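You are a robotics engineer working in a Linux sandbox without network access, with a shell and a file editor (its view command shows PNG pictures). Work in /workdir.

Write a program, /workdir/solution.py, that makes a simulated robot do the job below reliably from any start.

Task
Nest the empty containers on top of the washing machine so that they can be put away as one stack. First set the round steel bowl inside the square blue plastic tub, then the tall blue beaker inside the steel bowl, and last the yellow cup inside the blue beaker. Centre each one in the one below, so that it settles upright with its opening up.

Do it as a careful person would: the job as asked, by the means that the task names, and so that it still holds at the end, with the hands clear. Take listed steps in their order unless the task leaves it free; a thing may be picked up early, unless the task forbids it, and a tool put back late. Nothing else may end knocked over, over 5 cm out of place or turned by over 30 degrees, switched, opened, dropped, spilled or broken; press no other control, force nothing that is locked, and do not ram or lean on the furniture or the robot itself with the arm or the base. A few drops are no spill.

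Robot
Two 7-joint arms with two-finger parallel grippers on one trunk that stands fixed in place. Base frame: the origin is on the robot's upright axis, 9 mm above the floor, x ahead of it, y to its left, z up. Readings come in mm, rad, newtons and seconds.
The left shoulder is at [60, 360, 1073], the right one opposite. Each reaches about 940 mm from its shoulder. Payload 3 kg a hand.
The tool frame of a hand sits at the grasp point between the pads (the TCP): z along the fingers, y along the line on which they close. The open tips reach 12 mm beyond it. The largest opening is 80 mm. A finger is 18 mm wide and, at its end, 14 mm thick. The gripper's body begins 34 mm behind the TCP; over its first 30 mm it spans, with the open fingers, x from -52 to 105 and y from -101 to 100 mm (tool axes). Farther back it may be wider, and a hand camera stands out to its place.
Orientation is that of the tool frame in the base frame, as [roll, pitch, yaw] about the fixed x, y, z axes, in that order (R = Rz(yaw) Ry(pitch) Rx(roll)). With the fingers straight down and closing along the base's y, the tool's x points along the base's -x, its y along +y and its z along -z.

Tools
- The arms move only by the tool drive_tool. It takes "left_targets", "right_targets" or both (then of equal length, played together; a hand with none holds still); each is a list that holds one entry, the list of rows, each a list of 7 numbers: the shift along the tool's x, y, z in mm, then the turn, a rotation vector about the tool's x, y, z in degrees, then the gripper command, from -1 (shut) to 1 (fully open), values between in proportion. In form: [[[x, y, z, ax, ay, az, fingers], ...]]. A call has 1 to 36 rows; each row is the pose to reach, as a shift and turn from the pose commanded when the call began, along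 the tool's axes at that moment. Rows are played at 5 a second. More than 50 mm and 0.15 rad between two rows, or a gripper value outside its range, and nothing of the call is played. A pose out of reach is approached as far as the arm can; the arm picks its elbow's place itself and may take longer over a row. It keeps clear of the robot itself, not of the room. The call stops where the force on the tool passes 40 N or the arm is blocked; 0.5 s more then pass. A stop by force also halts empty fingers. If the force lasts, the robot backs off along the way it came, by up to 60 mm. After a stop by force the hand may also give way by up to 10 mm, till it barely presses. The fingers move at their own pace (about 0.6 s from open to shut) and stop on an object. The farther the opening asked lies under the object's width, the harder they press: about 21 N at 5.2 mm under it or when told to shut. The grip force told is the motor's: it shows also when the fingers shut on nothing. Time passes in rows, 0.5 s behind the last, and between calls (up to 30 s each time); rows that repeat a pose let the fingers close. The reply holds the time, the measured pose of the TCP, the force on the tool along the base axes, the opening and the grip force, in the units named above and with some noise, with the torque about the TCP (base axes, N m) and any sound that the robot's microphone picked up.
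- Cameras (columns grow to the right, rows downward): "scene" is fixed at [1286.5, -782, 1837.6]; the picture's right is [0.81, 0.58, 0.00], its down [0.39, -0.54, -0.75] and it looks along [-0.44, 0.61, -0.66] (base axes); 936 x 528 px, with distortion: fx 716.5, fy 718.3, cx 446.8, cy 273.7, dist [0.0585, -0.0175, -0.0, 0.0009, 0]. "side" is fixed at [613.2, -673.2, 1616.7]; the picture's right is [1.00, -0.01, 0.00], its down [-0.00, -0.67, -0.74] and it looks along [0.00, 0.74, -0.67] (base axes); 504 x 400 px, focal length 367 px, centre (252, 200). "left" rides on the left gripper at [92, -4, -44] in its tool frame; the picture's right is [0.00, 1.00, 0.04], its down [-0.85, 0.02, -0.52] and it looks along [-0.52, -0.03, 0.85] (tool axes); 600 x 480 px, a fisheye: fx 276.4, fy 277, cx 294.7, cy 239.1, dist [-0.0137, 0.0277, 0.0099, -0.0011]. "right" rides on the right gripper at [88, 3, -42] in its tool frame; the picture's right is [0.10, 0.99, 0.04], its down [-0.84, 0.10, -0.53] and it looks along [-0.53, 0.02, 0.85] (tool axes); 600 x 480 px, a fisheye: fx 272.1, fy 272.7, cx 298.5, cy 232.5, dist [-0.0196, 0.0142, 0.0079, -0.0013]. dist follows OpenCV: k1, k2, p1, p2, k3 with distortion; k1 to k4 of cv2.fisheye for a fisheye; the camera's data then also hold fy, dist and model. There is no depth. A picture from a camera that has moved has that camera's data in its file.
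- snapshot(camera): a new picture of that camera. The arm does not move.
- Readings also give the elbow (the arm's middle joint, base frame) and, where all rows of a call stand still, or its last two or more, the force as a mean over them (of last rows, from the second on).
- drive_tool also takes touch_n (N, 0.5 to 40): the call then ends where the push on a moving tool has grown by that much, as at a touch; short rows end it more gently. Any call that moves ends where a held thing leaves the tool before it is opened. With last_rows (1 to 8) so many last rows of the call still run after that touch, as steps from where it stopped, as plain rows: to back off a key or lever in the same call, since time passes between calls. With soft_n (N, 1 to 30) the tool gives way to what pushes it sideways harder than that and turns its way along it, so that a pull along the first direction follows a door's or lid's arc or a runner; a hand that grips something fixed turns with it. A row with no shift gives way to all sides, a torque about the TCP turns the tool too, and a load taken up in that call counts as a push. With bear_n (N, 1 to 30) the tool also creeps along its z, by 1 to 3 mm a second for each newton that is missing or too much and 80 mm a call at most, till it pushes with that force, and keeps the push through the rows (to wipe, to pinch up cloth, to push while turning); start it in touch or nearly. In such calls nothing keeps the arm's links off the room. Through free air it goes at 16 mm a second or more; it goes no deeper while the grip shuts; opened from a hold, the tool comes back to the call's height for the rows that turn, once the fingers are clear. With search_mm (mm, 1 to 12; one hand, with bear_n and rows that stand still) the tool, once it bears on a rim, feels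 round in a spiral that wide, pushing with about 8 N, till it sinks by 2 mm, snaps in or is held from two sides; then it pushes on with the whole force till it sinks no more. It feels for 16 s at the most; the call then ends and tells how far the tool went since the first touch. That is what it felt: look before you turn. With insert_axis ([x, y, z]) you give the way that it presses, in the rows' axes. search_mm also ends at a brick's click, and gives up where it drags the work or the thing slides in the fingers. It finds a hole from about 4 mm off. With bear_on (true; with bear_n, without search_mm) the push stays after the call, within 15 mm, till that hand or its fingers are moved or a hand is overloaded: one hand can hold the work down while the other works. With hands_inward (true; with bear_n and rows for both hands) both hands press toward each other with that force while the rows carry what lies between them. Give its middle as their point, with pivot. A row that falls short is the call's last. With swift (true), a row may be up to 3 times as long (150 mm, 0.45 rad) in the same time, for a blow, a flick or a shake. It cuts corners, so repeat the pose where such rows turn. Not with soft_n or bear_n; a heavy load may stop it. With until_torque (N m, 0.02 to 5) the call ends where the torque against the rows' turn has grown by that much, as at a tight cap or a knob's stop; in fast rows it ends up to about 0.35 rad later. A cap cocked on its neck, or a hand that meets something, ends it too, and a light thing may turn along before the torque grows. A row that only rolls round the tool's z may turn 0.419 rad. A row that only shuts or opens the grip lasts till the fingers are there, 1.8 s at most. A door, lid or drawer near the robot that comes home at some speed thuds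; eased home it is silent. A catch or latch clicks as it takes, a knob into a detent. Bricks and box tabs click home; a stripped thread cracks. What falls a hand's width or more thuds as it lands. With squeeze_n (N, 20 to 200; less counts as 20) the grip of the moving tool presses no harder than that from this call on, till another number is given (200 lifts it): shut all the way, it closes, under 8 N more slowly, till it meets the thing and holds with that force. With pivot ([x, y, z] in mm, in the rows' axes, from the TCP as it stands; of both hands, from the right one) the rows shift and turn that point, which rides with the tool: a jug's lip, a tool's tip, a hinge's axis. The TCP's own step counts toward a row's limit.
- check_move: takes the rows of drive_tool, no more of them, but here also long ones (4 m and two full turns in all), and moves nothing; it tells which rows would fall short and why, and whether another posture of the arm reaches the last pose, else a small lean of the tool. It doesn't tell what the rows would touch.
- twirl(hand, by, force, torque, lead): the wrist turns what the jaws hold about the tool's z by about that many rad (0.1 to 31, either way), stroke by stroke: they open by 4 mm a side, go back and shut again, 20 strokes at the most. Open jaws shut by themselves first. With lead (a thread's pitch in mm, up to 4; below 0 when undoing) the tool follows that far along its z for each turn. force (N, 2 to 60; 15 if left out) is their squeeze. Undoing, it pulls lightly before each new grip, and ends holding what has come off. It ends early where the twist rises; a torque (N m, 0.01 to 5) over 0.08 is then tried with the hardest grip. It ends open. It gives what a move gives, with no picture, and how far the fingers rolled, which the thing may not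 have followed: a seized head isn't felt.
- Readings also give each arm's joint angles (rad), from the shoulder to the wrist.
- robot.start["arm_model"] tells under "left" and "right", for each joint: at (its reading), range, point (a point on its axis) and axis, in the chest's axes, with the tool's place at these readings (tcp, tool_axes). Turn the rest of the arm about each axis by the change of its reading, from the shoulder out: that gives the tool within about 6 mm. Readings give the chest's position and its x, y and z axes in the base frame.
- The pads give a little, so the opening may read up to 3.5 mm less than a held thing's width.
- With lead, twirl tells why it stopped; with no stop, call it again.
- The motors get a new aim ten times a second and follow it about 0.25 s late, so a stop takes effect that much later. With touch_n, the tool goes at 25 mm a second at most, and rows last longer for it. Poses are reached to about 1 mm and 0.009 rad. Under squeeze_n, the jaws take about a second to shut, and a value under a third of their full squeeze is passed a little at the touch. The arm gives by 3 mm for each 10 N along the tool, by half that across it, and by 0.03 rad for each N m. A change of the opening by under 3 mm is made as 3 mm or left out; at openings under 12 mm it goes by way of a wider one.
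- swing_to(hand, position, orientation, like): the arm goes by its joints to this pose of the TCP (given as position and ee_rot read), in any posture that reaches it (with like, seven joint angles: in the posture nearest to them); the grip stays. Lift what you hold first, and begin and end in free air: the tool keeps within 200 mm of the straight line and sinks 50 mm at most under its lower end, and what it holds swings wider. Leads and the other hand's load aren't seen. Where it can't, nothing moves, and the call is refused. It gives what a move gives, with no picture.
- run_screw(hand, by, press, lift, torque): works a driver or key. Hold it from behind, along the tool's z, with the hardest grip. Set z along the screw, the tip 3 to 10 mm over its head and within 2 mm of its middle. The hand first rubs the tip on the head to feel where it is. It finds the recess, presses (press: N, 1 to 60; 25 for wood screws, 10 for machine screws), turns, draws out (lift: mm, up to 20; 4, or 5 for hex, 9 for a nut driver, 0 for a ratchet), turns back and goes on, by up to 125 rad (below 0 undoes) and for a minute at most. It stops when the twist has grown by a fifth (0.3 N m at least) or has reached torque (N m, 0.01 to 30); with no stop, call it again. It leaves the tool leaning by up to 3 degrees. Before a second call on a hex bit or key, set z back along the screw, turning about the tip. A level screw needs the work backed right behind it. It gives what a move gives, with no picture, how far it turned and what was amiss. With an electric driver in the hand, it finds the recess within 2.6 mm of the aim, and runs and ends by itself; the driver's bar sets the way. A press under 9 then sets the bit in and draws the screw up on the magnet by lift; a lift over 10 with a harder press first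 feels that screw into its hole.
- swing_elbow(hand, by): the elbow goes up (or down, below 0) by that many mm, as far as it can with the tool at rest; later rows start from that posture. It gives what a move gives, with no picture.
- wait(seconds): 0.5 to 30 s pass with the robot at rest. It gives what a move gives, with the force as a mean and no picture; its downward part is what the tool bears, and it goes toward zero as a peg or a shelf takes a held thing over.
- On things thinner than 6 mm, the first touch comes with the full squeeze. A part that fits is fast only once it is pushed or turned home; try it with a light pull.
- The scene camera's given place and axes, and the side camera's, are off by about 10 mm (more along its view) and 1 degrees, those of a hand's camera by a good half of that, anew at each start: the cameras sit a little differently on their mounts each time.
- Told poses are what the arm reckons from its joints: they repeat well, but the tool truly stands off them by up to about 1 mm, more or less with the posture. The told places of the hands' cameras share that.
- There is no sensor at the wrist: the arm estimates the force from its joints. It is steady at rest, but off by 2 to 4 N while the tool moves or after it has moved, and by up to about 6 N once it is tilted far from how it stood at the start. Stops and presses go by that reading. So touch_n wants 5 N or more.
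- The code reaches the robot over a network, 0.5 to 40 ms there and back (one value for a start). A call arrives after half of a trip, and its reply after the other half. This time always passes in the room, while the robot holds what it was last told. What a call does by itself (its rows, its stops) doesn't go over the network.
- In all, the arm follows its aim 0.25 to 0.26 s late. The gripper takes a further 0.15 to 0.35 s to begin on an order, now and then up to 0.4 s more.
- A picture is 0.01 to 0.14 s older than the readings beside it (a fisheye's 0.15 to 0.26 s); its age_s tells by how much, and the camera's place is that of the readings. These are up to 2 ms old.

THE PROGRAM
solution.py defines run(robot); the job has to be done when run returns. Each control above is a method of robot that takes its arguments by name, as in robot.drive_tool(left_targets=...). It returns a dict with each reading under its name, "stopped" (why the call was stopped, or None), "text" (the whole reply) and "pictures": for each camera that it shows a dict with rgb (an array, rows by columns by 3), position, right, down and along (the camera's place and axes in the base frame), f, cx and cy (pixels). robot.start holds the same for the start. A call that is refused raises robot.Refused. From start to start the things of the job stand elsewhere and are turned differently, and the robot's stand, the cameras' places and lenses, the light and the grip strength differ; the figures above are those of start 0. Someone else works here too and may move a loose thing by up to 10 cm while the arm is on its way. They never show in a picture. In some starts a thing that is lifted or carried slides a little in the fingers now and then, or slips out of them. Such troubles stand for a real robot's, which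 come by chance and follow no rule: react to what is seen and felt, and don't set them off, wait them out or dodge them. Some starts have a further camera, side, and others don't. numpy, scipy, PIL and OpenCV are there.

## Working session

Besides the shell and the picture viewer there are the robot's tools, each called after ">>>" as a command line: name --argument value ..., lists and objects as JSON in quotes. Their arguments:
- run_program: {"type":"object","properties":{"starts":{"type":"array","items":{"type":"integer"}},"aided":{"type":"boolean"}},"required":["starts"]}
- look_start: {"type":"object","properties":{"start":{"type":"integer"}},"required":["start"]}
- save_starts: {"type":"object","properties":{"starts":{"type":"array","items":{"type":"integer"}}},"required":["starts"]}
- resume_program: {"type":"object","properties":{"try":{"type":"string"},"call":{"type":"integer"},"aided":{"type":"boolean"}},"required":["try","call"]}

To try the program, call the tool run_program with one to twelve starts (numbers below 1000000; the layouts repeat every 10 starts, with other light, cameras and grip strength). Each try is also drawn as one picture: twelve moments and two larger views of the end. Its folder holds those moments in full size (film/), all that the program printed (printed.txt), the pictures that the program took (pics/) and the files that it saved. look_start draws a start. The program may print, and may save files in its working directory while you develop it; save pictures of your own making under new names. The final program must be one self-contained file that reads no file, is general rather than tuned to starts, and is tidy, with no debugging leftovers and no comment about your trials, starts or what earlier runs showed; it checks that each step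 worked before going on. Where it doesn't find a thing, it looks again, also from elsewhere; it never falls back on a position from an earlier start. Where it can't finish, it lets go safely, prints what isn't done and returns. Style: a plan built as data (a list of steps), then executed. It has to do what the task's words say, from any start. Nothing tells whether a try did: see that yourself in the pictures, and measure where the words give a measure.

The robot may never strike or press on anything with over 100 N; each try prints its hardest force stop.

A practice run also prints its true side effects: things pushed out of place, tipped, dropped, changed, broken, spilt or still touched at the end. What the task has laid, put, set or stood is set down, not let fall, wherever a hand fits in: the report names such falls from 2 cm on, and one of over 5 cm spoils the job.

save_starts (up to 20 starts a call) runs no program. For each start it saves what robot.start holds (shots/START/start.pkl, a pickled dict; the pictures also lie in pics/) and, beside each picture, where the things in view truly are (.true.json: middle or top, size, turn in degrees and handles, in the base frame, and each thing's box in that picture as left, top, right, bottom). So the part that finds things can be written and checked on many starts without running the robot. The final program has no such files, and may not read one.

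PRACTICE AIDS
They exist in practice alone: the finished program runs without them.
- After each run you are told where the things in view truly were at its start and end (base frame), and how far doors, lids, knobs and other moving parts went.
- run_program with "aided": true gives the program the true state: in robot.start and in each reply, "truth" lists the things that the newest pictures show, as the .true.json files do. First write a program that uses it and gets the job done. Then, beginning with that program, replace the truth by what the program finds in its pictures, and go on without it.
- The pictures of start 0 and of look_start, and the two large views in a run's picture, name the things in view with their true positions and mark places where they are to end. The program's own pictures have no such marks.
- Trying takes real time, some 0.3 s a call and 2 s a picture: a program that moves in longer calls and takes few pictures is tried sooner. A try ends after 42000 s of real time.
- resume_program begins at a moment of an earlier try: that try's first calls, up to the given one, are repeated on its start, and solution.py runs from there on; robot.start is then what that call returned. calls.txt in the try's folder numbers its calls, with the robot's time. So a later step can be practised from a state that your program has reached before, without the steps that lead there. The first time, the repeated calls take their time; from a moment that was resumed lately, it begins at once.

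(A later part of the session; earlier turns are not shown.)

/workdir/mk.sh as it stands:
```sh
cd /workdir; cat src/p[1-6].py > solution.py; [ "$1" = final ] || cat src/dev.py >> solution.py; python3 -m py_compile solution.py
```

>>> run_program --starts '[28,35,33]'

```text
start 28: the program ran to its end; ended at 310 s after 144 calls; force stops 0; side effects: soda bowl was dropped, not set down; picture: runs/025_start28/film.png
truly, at the start (base frame, mm): steel bowl middle [852.0, -101.0, 875.0], turned -118.0 degrees; dryer cup top [663.0, 111.0, 851.0], turned -42.0 degrees; tooth mug middle [599.0, 267.0, 895.0], turned 100.0 degrees; soda bowl top [852.0, -101.0, 851.0], turned -118.0 degrees; rinsing cup middle [485.0, 180.0, 885.0], turned -153.0 degrees; tooth mug top [599.0, 267.0, 852.0], turned 100.0 degrees; toothpaste tube middle [609.0, 662.0, 1358.0], turned -43.0 degrees; serum pump bottle middle [561.0, 703.0, 1321.0], turned -46.0 degrees; serum pump bottle pump middle [559.0, 700.0, 1387.0], slid to -0.0 (shut 0.0, open 12.0); lip balm jar lid middle [510.0, 752.0, 1305.0], turned -47.0 degrees; dryer water tank middle [663.0, 111.0, 882.0], turned -42.0 degrees; washing machine programme dial middle [597.0, -72.0, 759.0], turned to -0.0 degrees (shut 0.0, open 240.0)
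truly, at the end (base frame, mm): steel bowl middle [672.0, 101.0, 879.0], turned -89.0 degrees; dryer cup top [671.0, 97.0, 851.0], turned -40.0 degrees; tooth mug middle [673.0, 101.0, 903.0], turned 96.0 degrees; soda bowl top [672.0, 101.0, 855.0], turned -89.0 degrees; rinsing cup middle [673.0, 101.0, 927.0], turned -154.0 degrees; tooth mug top [673.0, 101.0, 860.0], turned 96.0 degrees; serum pump bottle middle [561.0, 703.0, 1321.0], turned -46.0 degrees; lip balm jar lid middle [510.0, 752.0, 1305.0], turned -47.0 degrees; toothpaste tube middle [609.0, 662.0, 1358.0], turned -43.0 degrees; serum pump bottle pump middle [559.0, 700.0, 1387.0], slid to -0.0 (shut 0.0, open 12.0); basin tap lever middle [543.0, 767.0, 990.0], turned to -0.0 degrees (shut 0.0, open 22.0); cough syrup bottle middle [391.0, 866.0, 1329.0], turned -24.0 degrees; basin plug middle [593.0, 709.0, 858.0], turned -6.0 degrees
truly, parts that move: serum pump bottle pump slides from 0 (shut) to 12 (open) mm: -0 at the start, -0 to -0 on the way, -0 at the end; washing machine programme dial turns from 0 (shut) to 240 (open) degrees: -0 at the start, -0 to -0 on the way, -0 at the end; basin tap lever turns from 0 (shut) to 22 (open) degrees: -0 at the start, -0 to -0 on the way, -0 at the end; washing machine detergent drawer slides from 0 (shut) to 240 (open) mm: 0 at the start, 0 to 0 on the way, 0 at the end; sensor soap dispenser power button slides from 0 (shut) to 3 (open) mm: -0 at the start, -0 to -0 on the way, -0 at the end; washing machine start button slides from 0 (shut) to 3 (open) mm: -0 at the start, -0 to -0 on the way, -0 at the end; washer water valve turns from -90 (shut) to 0 (open) degrees: 0 at the start, 0 to 0 on the way, 0 at the end

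start 35: the program ran to its end; ended at 287 s after 121 calls; force stops 0; side effects: soda bowl was dropped, not set down; picture: runs/025_start35/film.png
truly, at the start (base frame, mm): steel bowl middle [765.0, -159.0, 871.0], turned 30.0 degrees; dryer cup top [856.0, 134.0, 847.0], turned 12.0 degrees; tooth mug middle [686.0, 82.0, 890.0], turned -112.0 degrees; soda bowl top [765.0, -159.0, 847.0], turned 30.0 degrees; rinsing cup middle [568.0, 4.0, 880.0], turned 24.0 degrees; tooth mug top [686.0, 82.0, 848.0], turned -112.0 degrees; washing machine programme dial middle [598.0, -132.0, 755.0], turned to -0.0 degrees (shut 0.0, open 240.0)
truly, at the end (base frame, mm): steel bowl middle [852.0, 142.0, 875.0], turned 52.0 degrees; dryer cup top [852.0, 135.0, 847.0], turned 10.0 degrees; tooth mug middle [853.0, 142.0, 898.0], turned -105.0 degrees; soda bowl top [852.0, 142.0, 851.0], turned 52.0 degrees; rinsing cup middle [853.0, 142.0, 923.0], turned 34.0 degrees; tooth mug top [853.0, 142.0, 856.0], turned -105.0 degrees; serum pump bottle middle [646.0, 642.0, 1317.0], turned -52.0 degrees; lip balm jar lid middle [600.0, 696.0, 1301.0], turned -53.0 degrees; toothpaste tube middle [689.0, 596.0, 1354.0], turned -49.0 degrees; serum pump bottle pump middle [643.0, 640.0, 1382.0], slid to -0.0 (shut 0.0, open 12.0); basin tap lever middle [635.0, 708.0, 986.0], turned to -0.0 degrees (shut 0.0, open 22.0); cough syrup bottle middle [494.0, 823.0, 1325.0], turned -30.0 degrees
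truly, parts that move: washing machine programme dial turns from 0 (shut) to 240 (open) degrees: -0 at the start, -0 to -0 on the way, -0 at the end; washing machine detergent drawer slides from 0 (shut) to 240 (open) mm: 0 at the start, 0 to 0 on the way, 0 at the end; washer water valve turns from -90 (shut) to 0 (open) degrees: 0 at the start, 0 to 0 on the way, 0 at the end; washing machine start button slides from 0 (shut) to 3 (open) mm: -0 at the start, -0 to -0 on the way, -0 at the end; sensor soap dispenser power button slides from 0 (shut) to 3 (open) mm: -0 at the start, -0 to -0 on the way, -0 at the end; electric toothbrush button slides from 0 (shut) to 3 (open) mm: -0 at the start, -0 to -0 on the way, -0 at the end; serum pump bottle pump slides from 0 (shut) to 12 (open) mm: -0 at the start, -0 to -0 on the way, -0 at the end; basin tap lever turns from 0 (shut) to 22 (open) degrees: -0 at the start, -0 to -0 on the way, -0 at the end

start 33: the program ran to its end; ended at 310 s after 144 calls; force stops 0; side effects: soda bowl was dropped, not set down; picture: runs/025_start33/film.png
truly, at the start (base frame, mm): steel bowl middle [869.0, -105.0, 884.0], turned 2.0 degrees; dryer cup top [717.0, 89.0, 860.0], turned 156.0 degrees; tooth mug middle [832.0, 328.0, 904.0], turned -124.0 degrees; soda bowl top [869.0, -105.0, 860.0], turned 2.0 degrees; rinsing cup middle [548.0, 274.0, 894.0], turned -145.0 degrees; tooth mug top [832.0, 328.0, 861.0], turned -124.0 degrees; toothpaste tube middle [590.0, 647.0, 1367.0], turned -43.0 degrees; dryer water tank middle [717.0, 89.0, 891.0], turned 156.0 degrees; washing machine programme dial middle [577.0, -87.0, 768.0], turned to -0.0 degrees (shut 0.0, open 240.0); sensor soap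 dispenser power button middle [1044.0, -151.0, 1060.0], slid to -0.0 (shut 0.0, open 3.0)
truly, at the end (base frame, mm): steel bowl middle [719.0, 81.0, 888.0], turned 120.0 degrees; dryer cup top [722.0, 80.0, 860.0], turned 153.0 degrees; tooth mug middle [720.0, 80.0, 912.0], turned -168.0 degrees; soda bowl top [719.0, 81.0, 864.0], turned 120.0 degrees; rinsing cup middle [720.0, 80.0, 937.0], turned -163.0 degrees; tooth mug top [720.0, 80.0, 869.0], turned -168.0 degrees; toothpaste tube middle [590.0, 647.0, 1367.0], turned -43.0 degrees; basin tap lever middle [523.0, 752.0, 1000.0], turned to -0.0 degrees (shut 0.0, open 22.0); basin plug middle [607.0, 676.0, 867.0], turned -9.0 degrees; cleaning cloth middle [428.0, 840.0, 869.0], its own corners [[332.0, 785.0, 830.0], [361.0, 861.0, 857.0], [545.0, 862.0, 869.0], [423.0, 796.0, 882.0]], 23% lying open
truly, parts that move: washing machine programme dial turns from 0 (shut) to 240 (open) degrees: -0 at the start, -0 to -0 on the way, -0 at the end; sensor soap dispenser power button slides from 0 (shut) to 3 (open) mm: -0 at the start, -0 to -0 on the way, -0 at the end; basin tap lever turns from 0 (shut) to 22 (open) degrees: -0 at the start, -0 to -0 on the way, -0 at the end; washing machine detergent drawer slides from 0 (shut) to 240 (open) mm: 0 at the start, 0 to 0 on the way, 0 at the end; washing machine start button slides from 0 (shut) to 3 (open) mm: -0 at the start, -0 to -0 on the way, -0 at the end; washer water valve turns from -90 (shut) to 0 (open) degrees: 0 at the start, 0 to 0 on the way, 0 at the end
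```

```bash
cd /workdir && for d in runs/025_*; do echo $d; grep PRINT $d/log.txt | cut -c1-170; done
```

```text
runs/025_start28
PRINT DROP bowl [672.6 100.6  81.5]
PRINT bowl: test
PRINT FOUND bowl [660.7 110.   31. ] 0 48 tubgap -31
PRINT DROP beaker [674.1  98.3  79.7]
PRINT beaker: test
PRINT FOUND beaker [673.3 105.3  55.1] 0 -98 tubgap -14
runs/025_start33
PRINT DROP bowl [726.2  74.7  82.2]
PRINT bowl: test
PRINT FOUND bowl [722.   70.   32.5] 0 -115 tubgap -33
PRINT DROP beaker [722.2  77.7  79.8]
PRINT beaker: test
PRINT FOUND beaker [719.2  78.6  54.9] 0 -75 tubgap -15
runs/025_start35
PRINT DROP bowl [850.1 120.8  82.8]
PRINT bowl: test
PRINT FOUND bowl [852.1 142.8  30.7] 0 -105 tubgap -31
PRINT bowl: no hand could take it
PRINT FOUND bowl [851.8 142.4  30.7] 0 -85 tubgap -31
PRINT DROP beaker [851.8 141.9  79.6]
PRINT beaker: test
PRINT FOUND beaker [848.2 140.   56.1] 0 -35 tubgap -13
```

```bash
cd /workdir && cat src/p1.py src/p2.py
```

```text
"""Nest the steel bowl, the blue beaker and the yellow cup in the blue tub.

The containers are found by fitting their outlines to the pictures. The job
is a list of steps; each step is checked by sight and touch before the next.
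Lengths are in mm and angles in degrees unless a name says otherwise.
"""
import contextlib
import itertools
from collections import namedtuple

import cv2
import numpy as np
from scipy.sparse.csgraph import dijkstra
from scipy.spatial import cKDTree
from scipy.spatial.transform import Rotation

UP = np.array([0.0, 0.0, 1.0])
HANDS = ("left", "right")
MACHINE_HEIGHT = 850.0  # of a standard machine; only the seed for measuring it


# ------------------------------------------------------------------ geometry

def unit(v):
    return v / (np.linalg.norm(v, axis=-1, keepdims=True) + 1e-12)


def turn(axis, angle):
    return Rotation.from_euler(axis, angle, degrees=True).as_matrix()


def turn_by(vector):
    return cv2.Rodrigues(np.radians(np.asarray(vector, float)))[0]


def turn_of(matrix):
    return Rotation.from_matrix(matrix).as_rotvec(degrees=True)


def heading(v):
    return np.degrees(np.arctan2(v[1], v[0]))


def toward(angle):
    return np.array([np.cos(np.radians(angle)), np.sin(np.radians(angle)), 0.0])


def wrapped(angle):
    return (angle + 180.0) % 360.0 - 180.0


def apart(a, b):
    """Level distance between two points."""
    return float(np.hypot(*(a - b)[:2]))


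def level_grid(reach, step):
    ticks = np.arange(-int(reach / step), int(reach / step) + 1) * step
    return np.array([(x, y, 0.0) for x in ticks for y in ticks])


class Pose:
    """A rigid placement: position p and rotation R."""

    def __init__(self, p, R=np.eye(3)):
        self.p, self.R = np.array(p, float), np.array(R, float)

    def __matmul__(self, other):
        return Pose(self.outward(other.p), self.R @ other.R)

    def inverse(self):
        return Pose(-self.R.T @ self.p, self.R.T)

    def outward(self, points):
        return np.asarray(points) @ self.R.T + self.p

    def inward(self, points):
        return (points - self.p) @ self.R

    def shifted(self, by):
        return Pose(self.p + by, self.R)

    def nudged(self, change, about):
        """Shifted by change[:3] and turned by change[3:] about a point."""
        R = turn_by(change[3:])
        return Pose(about + R @ (self.p - about) + change[:3], R @ self.R)

    @property
    def tilt(self):
        return float(np.degrees(np.arccos(np.clip(self.R[2, 2], -1, 1))))


class Container:
    """An open vessel. Its section is a rectangle (core) grown by a radius
    that varies with the height (profile); its frame is at its foot's middle.
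    hues weigh the log colours so that it stands out from the white machine
    (the first) and from the blue tub (the last)."""

    def __init__(self, name, profile, wall, floor, hues=(), core=(0, 0)):
        self.name, self.wall, self.floor = name, wall, floor
        self.levels, self.radii = np.array(profile, float).T
        self.core = np.array(core, float)
        self.is_round = not self.core.any()
        self.hues = hues
        self.scale = np.ones(3)
        self.pose = None
        self.in_tub = False

    @property
    def hue(self):
        return np.float32(self.hues[-1 if self.in_tub else 0]) if self.hues else None

    @property
    def height(self):
        return self.levels[-1] * self.scale[2]

    @property
    def radius(self):
        return (self.radii[-1] + np.hypot(*self.core)) * self.scale[0]

    def radius_at(self, z):
        return np.interp(z / self.scale[2], self.levels, self.radii) * self.scale[0]

    def wedges_in(self, outer):
        return outer.radius < self.radius + 10

    def middle(self, pose=None):
        return (pose or self.pose).outward(UP * self.height / 2)

    def mouth(self, pose=None):
        return (pose or self.pose).outward(UP * self.height)

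    def lowest(self, pose):
        return pose.outward(self.surface())[:, 2].min()

    def ring(self, z, radius, count=48):
        """Points round the section, at nominal size."""
        angles = (np.arange(count) + 0.5) * 2 * np.pi / count
        spokes = np.c_[np.cos(angles), np.sin(angles)]
        return np.c_[np.sign(spokes) * self.core + radius * spokes, np.full(count, z)]

    def skin(self, count=48):
        return np.vstack([self.ring(z, r, count) for z, r in zip(self.levels, self.radii)])

    def surface(self):
        """Points all over the outside, at true size."""
        return self.scale * np.vstack([self.ring(z, np.interp(z, self.levels, self.radii), 24)
                                       for z in np.linspace(0, self.levels[-1], 9)])

    def resting(self, tilt, yaw=0):
        """Its pose with the lowest point at height 0 and the middle over the origin."""
        R = turn("z", yaw) @ turn("y", tilt)
        return Pose([*(-R[:2, 2] * self.height / 2), -self.lowest(Pose(0 * UP, R))], R)

    def distance(self, points, solid=False):
        """From points to the vessel's wall and floor, or to its whole bulk."""
        q = self.pose.inward(points) / self.scale
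        over = np.abs(q[..., :2]) - self.core
        out = (np.linalg.norm(np.maximum(over, 0), axis=-1) + np.minimum(over.max(-1), 0)
               - np.interp(q[..., 2], self.levels, self.radii))
        beyond = np.maximum(q[..., 2] - self.levels[-1], -q[..., 2])
        if solid:
            return (np.hypot(np.maximum(out, 0), np.maximum(beyond, 0))
                    + np.minimum(np.maximum(out, beyond), 0))
        to_wall = np.hypot(np.maximum(np.abs(out + self.wall / 2) - self.wall / 2, 0),
                           np.maximum(beyond, 0))
        return np.minimum(to_wall, np.hypot(np.maximum(out, 0), q[..., 2]))


class Clutter:
    """Small things that lie about, such as laundry capsules."""
    height = 22

    def __init__(self, points=()):
        self.tree = cKDTree(np.vstack([np.zeros((1, 3)), *points]))

    def distance(self, points):
        return self.tree.query(points)[0] - self.height / 2


def gap(points, things):
    """From points to the bulk of the nearest of these containers."""
    return np.min([thing.distance(points, solid=True) for thing in things], axis=0)


def containers():
    """Nominal shapes; their true sizes are measured in the pictures."""
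    return {c.name: c for c in (
        Container("tub", [(0, 2.7), (69.6, 2.7)], 2.7, 4, hues=[(-1, 0, 1)], core=(72, 82)),
        Container("cup", [(0, 25.3), (75.2, 29.7)], 3, 4, hues=[(0.4, 0.6, -1)]),
        Container("beaker", [(0, 27.8), (95.3, 32.7)], 3, 5, hues=[(-1.3, 0.5, 0.8), (-0.4, 1.4, -0.6)]),
        Container("bowl", [(0, 32), (6, 40), (22, 53), (56, 63)], 1.2, 4))}


def block(xs, ys, zs, step=9.0):
    """Points on the faces of a box."""
    ticks = [np.linspace(a, b, int(np.ceil((b - a) / step)) + 1) for a, b in (xs, ys, zs)]
    points = np.stack(np.meshgrid(*ticks), -1).reshape(-1, 3)
    return points[((points == points.min(0)) | (points == points.max(0))).any(1)]


HAND_BOXES = (((-20, 20), (-101, 101), (-60, -34)), ((-32, 32), (-104, 104), (-125, -60)),
              ((-55, -30), (-18, 18), (-95, -44)), ((-55, 55), (-55, 55), (-200, -110)))
CAMERA_BOXES = (((78, 112), (-20, 20), (-92, -38)), ((30, 80), (-10, 10), (-105, -70)))


def finger_boxes(opening):
    half = opening / 2
    parts = ((0, 14, -6, 12), (2, 18, -13, -6), (6, 22, -21, -13), (10, 26, -34, -21))
    return [((-10, 10), tuple(sorted((side * (half + a), side * (half + b)))), (z0, z1))
            for side in (-1, 1) for a, b, z0, z1 in parts]


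# -------------------------------------------------------------------- vision

Contour = namedtuple("Contour", "points tangents is_outline")
Sighting = namedtuple("Sighting", "view thing points pixels normals tried")


class View:
    """A picture with its camera; for a hand's camera also the tool's pose."""

    def __init__(self, camera, picture, tool=None, opening=80.0):
        self.camera, self.tool, self.opening = camera, tool, opening
        axes = np.array([picture[k] for k in ("right", "down", "along")], float).T
        self.told = self.pose = Pose(picture["position"], axes)
        self.focal = np.array([picture["f"], picture.get("fy", picture["f"])])
        self.centre = np.array([picture["cx"], picture["cy"]])
        self.fisheye = picture.get("model") == "fisheye"
        self.dist = np.array(picture.get("dist", np.zeros(5)), float)
        rgb = np.asarray(picture["rgb"], np.float32)
        self.sharp = cv2.GaussianBlur(rgb, (0, 0), 0.7) + 8
        self.soft = np.log(cv2.GaussianBlur(rgb, (0, 0), 1.3) + 8)
        self.size = np.array(rgb.shape[1::-1])
        self.lens_radius = np.inf
        if self.fisheye:
            rows, columns = np.nonzero(self.sharp.max(-1) > 35)
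            radii = np.hypot(columns - self.centre[0], rows - self.centre[1])
            self.lens_radius = np.percentile(radii, 99.7) if len(radii) else 0.0

    def correct(self, mount_error):
        self.pose = self.told @ Pose(mount_error[:3], turn_by(mount_error[3:]))

    def project(self, points):
        q, k = self.pose.inward(points), self.dist
        if self.fisheye:
            r = np.hypot(q[..., 0], q[..., 1]) + 1e-9
            t = np.minimum(np.arctan2(r, q[..., 2]), 1.7)
            s = t * t
            xy = q[..., :2] * (t * (1 + s * (k[0] + s * (k[1] + s * (k[2] + s * k[3])))) / r)[..., None]
        else:
            xy = np.clip(q[..., :2] / np.maximum(q[..., 2:], 1e-3), -1.3, 1.3)
            s = (xy * xy).sum(-1, keepdims=True)
            skew = k[[3, 2]]
            xy = xy * (1 + s * (k[0] + s * (k[1] + s * k[4])) + 2 * (xy @ skew)[..., None]) + s * skew
        return xy * self.focal + self.centre

    def in_frame(self, pixels, margin=5):
        return (((pixels > margin) & (pixels < self.size - 1 - margin)).all(-1)
                & (np.linalg.norm(pixels - self.centre, axis=-1) < self.lens_radius - margin))

    def mm_per_pixel(self, point):
        return np.linalg.norm(point - self.pose.p) / self.focal[0]

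    def hidden(self, points, others, margin=2.0):
        """Which points lie behind other containers or the camera's own hand."""
        ways = self.pose.p - points
        lengths = np.linalg.norm(ways, axis=1)[:, None]
        steps = np.minimum(np.arange(5.0, min(lengths.max(initial=9), 600), 3.0), lengths)
        rays = points[:, None] + unit(ways)[:, None] * steps[..., None]
        hidden = np.zeros(len(points), bool)
        for other in others:
            hidden |= (other.distance(rays) < margin).any(1)
        if self.tool is not None:
            rays = self.tool.inward(rays)
            for box in np.array([*HAND_BOXES[:2], *finger_boxes(self.opening)]):
                hidden |= ((rays > box[:, 0] - 3) & (rays < box[:, 1] + 3)).all(-1).any(1)
        return hidden


def merit(match):
    """The score of a pair of pose and score."""
    return match[1]


def sample(image, pixels):
    flat = pixels.reshape(len(pixels), -1, 2).astype(np.float32)
    values = cv2.remap(image, flat, None, cv2.INTER_LINEAR, borderMode=cv2.BORDER_REPLICATE)
    return values.reshape(*pixels.shape[:-1], 3)


def spread(loop, eye, count):
    """Points and tangents evenly along a closed polygon, as seen from eye."""
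    loop = np.vstack([loop, loop[:1]])
    length = np.r_[0, np.cumsum(np.linalg.norm(np.diff(unit(loop - eye), axis=0), axis=1))]
    at = np.interp((np.arange(count) + 0.5) / count * length[-1], length, np.arange(len(loop)))
    index = at.astype(int)
    sides = np.diff(loop, axis=0)[index]
    return loop[index] + sides * (at - index)[:, None], unit(sides)


def contour(view, thing, pose, count, others=None, by_mouth=False):
    """The edges that the thing would show: its outline and its near rim, or
    (by_mouth) all of its mouth and the outline below. With others given, the
    parts that something hides are left out."""
    eye = pose.inward(view.pose.p) / thing.scale
    skin = thing.skin(96 if thing.is_round else 16)
    ahead = unit(skin.mean(0) - eye)
    across = unit(np.cross(ahead, [0.31, 0.59, 0.07]))
    seen = (skin - eye) @ np.array([across, np.cross(ahead, across), ahead]).T
    flat = seen[:, :2] / np.maximum(seen[:, 2:], 3.0)
    hull = cv2.convexHull(1000 * flat.astype(np.float32), returnPoints=False)[:, 0]
    points, tangents = spread(skin[hull], eye, count)
    is_outline = np.ones(count, bool)
    if thing.is_round and eye[2] > thing.levels[-1] + 8:
        lip = thing.ring(thing.levels[-1], thing.radii[-1] - thing.wall, 96)
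        rim, along = spread(lip[::-1], eye, count * 2 // 3)
        slope = np.diff(thing.radii)[-1] / np.diff(thing.levels)[-1]
        shown = (((unit(rim * [1, 1, 0]) - slope * UP) * unit(eye - rim)).sum(1) > 0.08) | by_mouth
        below = points[:, 2] < thing.levels[-1] - 3 if by_mouth else is_outline
        points, tangents = np.vstack([points[below], rim[shown]]), np.vstack([tangents[below], along[shown]])
        is_outline = np.arange(len(points)) < below.sum()
    keep = slice(None) if others is None else ~view.hidden(pose.outward(points * thing.scale), others)
    return Contour(points[keep], tangents[keep], is_outline[keep])


def drawn(view, thing, pose, edges, shifts=0.0):
    """Pixels of a contour with their tangents and outward normals."""
    points = pose.outward(edges.points * thing.scale) + shifts
    pixels = view.project(points)
    along = unit(view.project(points + edges.tangents @ pose.R.T) - pixels)
    return pixels, along, along[..., ::-1] * [1, -1]


def likeness(view, thing, pose, shifts, slack, others=None):
    """For each shift of the pose, how well the picture shows the contour
    within slack: about 0.7 on the thing and about 0 on anything else."""
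    edges = contour(view, thing, pose, 40, others)
    if len(edges.points) < 10:
        return np.zeros(len(shifts))
    pixels, along, normals = drawn(view, thing, pose, edges, shifts[:, None])
    width = np.clip(slack / view.mm_per_pixel(thing.middle(pose)), 2.0, 12.0)

    def contrast(way):
        step = sample(view.soft, pixels - width * way) - sample(view.soft, pixels + width * way)
        size = np.linalg.norm(step, axis=-1) * 0.6
        return size if thing.hue is None else np.where(edges.is_outline, step @ thing.hue, size)

    over, beside = contrast(normals), np.abs(contrast(along))
    score = np.maximum((over - beside) / (np.abs(over) + beside + 0.08), -0.4)
    shown = view.in_frame(pixels)
    return (score * shown).sum(1) / np.maximum(shown.sum(1), 28)


def sight(view, thing, pose, reach, others):
    """The picture's edges within reach pixels of the contour."""
    edges = contour(view, thing, pose, 120, others, by_mouth=thing.hue is not None)
    pixels, along, normals = drawn(view, thing, pose, edges)
    shown = view.in_frame(pixels)
    points, is_outline = edges.points[shown], edges.is_outline[shown]
    pixels, along, normals = pixels[shown], along[shown], normals[shown]
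    if not len(points):
        return Sighting(view, thing, points, pixels, normals, 0)
    offsets = np.arange(-reach - 1.5, reach + 1.6, 0.5)
    lines = pixels[:, None] + offsets[:, None] * normals[:, None]
    colours = np.mean([sample(view.sharp, lines + k * along[:, None]) for k in (-1.5, 0, 1.5)], axis=0)
    step = (colours[:, :-4] - colours[:, 4:]) / colours.mean(1, keepdims=True)
    strength = np.linalg.norm(step, axis=-1) * 0.6
    offsets, lines = offsets[2:-2], lines[:, 2:-2]
    if thing.hue is not None:
        tint = (sample(view.soft, lines - 2 * normals[:, None])
                - sample(view.soft, lines + 2 * normals[:, None])) @ thing.hue
        worth = np.where(is_outline[:, None], np.maximum(tint, 0) + 0.15 * np.minimum(strength, 0.3),
                         strength * (step.sum(-1) < 0))
    else:
        worth = np.sqrt(strength)
    before, here, after = strength[:, :-2], strength[:, 1:-1], strength[:, 2:]
    peaks = (here > before) & (here >= after) & (here > 0.03)
    worth = worth[:, 1:-1] * peaks * np.exp(-0.7 * (offsets[1:-1] / reach) ** 2)
    best = np.arange(len(points)), worth.argmax(1)
    bend = np.minimum(before[best] - 2 * here[best] + after[best], -1e-6)
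    found = offsets[1:-1][best[1]] + 0.25 * (before[best] - after[best]) / bend
    good = worth[best] > 0
    return Sighting(view, thing, points[good], (pixels + found[:, None] * normals)[good],
                    normals[good], len(points))


def misses(sighting, pose):
    """How many pixels each sighted edge lies off the contour."""
    pixels = sighting.view.project(pose.outward(sighting.points * sighting.thing.scale))
    return ((pixels - sighting.pixels) * sighting.normals).sum(1)


def tolerance(sighting, pose):
    """Pixels by which a true edge may miss: blur, or from close by the shape's error."""
    view, thing = sighting.view, sighting.thing
    return max(1.0, max(0.7, 0.012 * thing.radius) / view.mm_per_pixel(thing.middle(pose)))


def agreement(sighting, pose):
    """The share of the visible contour that has an edge on it."""
    return (np.abs(misses(sighting, pose)) < tolerance(sighting, pose)).sum() / max(sighting.tried, 50)


def robust_solve(residuals, spreads, x, scales):
    """Gauss-Newton with a zero-mean prior on x; one round for each outlier scale."""
    for scale in scales:
        r = residuals(x)
        J = np.array([residuals(x + 0.01 * d) - r for d in np.diag(spreads)]).T / 0.01
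        weights = 0.5 / (1 + (r / scale) ** 2) ** 2
        step = np.linalg.solve((J.T * weights) @ J + np.eye(len(x)), (J.T * weights) @ r + x / spreads)
        x = x - step * spreads
    return x


def fit(views, thing, pose, spreads, others, reaches=(7, 4, 2.5), about=None):
    """The pose near the given one that suits the pictures, and its agreement.
    spreads tell how freely it may shift and turn along the base axes."""
    about = thing.middle(pose) if about is None else about
    change = np.zeros(6)
    for reach in reaches:
        sightings = [sight(v, thing, pose.nudged(change, about), reach, others) for v in views]
        change = robust_solve(
            lambda x: np.concatenate([misses(s, pose.nudged(x, about)) for s in sightings]),
            np.array(spreads, float), change, (reach, 0.7 * reach, 0.5 * reach))
    pose = pose.nudged(change, about)
    shares = [agreement(s, pose) for s in sightings]
    return pose, np.average(shares, weights=[s.tried + 1e-6 for s in sightings])


def sliding(thing, pose, rise=0.01):
    """Spreads for a thing that may slide and turn on a level surface."""
    return (30, 30, rise, 0.01, 0.01, 0.01 if thing.is_round and pose.tilt < 10 else 10)


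def settle(views, thing, guesses, others):
    """From rough guesses at a round thing's pose, the best one and its agreement."""
    def refined(rough):
        pose, share = fit(views, thing, rough, (15,) * 6, others, (10, 7, 4, 2.5))
        looks = max(likeness(v, thing, pose, np.zeros((1, 3)), 3, others)[0] for v in views)
        return pose, share * np.clip(looks / 0.3, 0, 1)

    matches = sorted(map(refined, guesses), key=merit, reverse=True)
    for pose, _ in matches[:3] if merit(matches[0]) < 0.8 else ():
        axis, hinge = pose.R[:, 2], unit(np.cross(UP, pose.R[:, 2]))
        matches += [refined(pose.nudged(np.r_[shift * axis, angle * hinge], thing.middle(pose)))
                    for shift in (-12, 0, 12) for angle in (-20, 0, 20, 180)]
    return max(matches, key=merit)


def in_hand(view, thing, pose):
    """The pose and agreement of a thing in the camera's hand; it may have slid or swung from pose."""
    def refined(drop, lean):
        seed = pose.nudged(np.r_[-drop * UP, lean], view.tool.p)
        return fit([view], thing, seed, (3, 3, 5, 5, 5, 5), [], (14, 8, 5, 3), view.tool.p)

    unmoved = refined(0, np.zeros(3))
    if merit(unmoved) > 0.75:
        return unmoved
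    leans = [view.tool.R @ (x, y, 0) for x, y in ((0, 0), (10, 0), (-10, 0), (0, 9), (0, -9), (0, 18), (0, -18))]
    moved = max(itertools.starmap(refined, itertools.product(range(-4, 30, 4), leans)), key=merit)
    return moved if merit(moved) > merit(unmoved) + 0.1 else unmoved


def scan(views, thing, around, reach, allowed, attitudes=None, others=None, loose=0):
    """For each attitude (upright, if none are given) the pose at the height of
    around, and within reach of it, that looks most like the thing; as pairs of
    pose and score, best first. The views may disagree by loose grid steps."""
    step, side = (8.0, 17) if attitudes else (6.0, 15) if thing.is_round else (10.0, 9)
    patch, patches = level_grid(step * (side // 2) + 1, step), level_grid(reach + 44, step * side)
    count = int(round(np.sqrt(len(patches))))
    yaws = [0] if thing.is_round else np.arange(0, 180, np.degrees(2.4 * step / thing.radius))

    def as_map(values):
        values = np.reshape(values, (count, count, side, side, -1))
        return values.transpose(0, 2, 1, 3, 4).reshape(count * side, count * side, -1)

    spots = around + patches[:, None] + patch
    wanted, found = allowed(spots), []
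    for attitude in attitudes or [thing.resting(0, yaw) for yaw in yaws]:
        total = 0
        for view in views:
            scores = np.zeros(wanted.shape)
            for row, at, use in zip(scores, around + patches, wanted):
                if use.any():
                    row[use] = likeness(view, thing, attitude.shifted(at), patch[use], step, others)
            scores = as_map(scores)[..., 0]
            eased = cv2.dilate(scores, np.ones((2 * loose + 1,) * 2, np.uint8))
            total = total + np.maximum(0.8 * eased + 0.2 * scores, 0.15)
        total = total / len(views) * as_map(wanted)[..., 0]
        index = np.unravel_index(total.argmax(), total.shape)
        found.append((attitude.shifted(as_map(spots)[index]), total[index]))
    return sorted(found, key=merit, reverse=True)
```

```bash
cd /workdir && sh mk.sh final && rm -rf src_v8 && cp -r src src_v8 && cp solution.py final_v8.py && md5sum solution.py && wc -l solution.py && awk 'length>120' solution.py | wc -l && grep -nE "open\(|pickle|truth|_log|dev only|print\(" solution.py; python3 -m pyflakes solution.py 2>&1 | head
```

```text
363b3853f7e6096478f093b58d801061  solution.py
1424 solution.py
0
1153:                print(f"{inner}: {setback}")
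1421:            print(f"Giving up: {setback}. Not done: {', '.join(s.purpose for s in PLAN[index:])}.")
python3.13: No module named pyflakes
```

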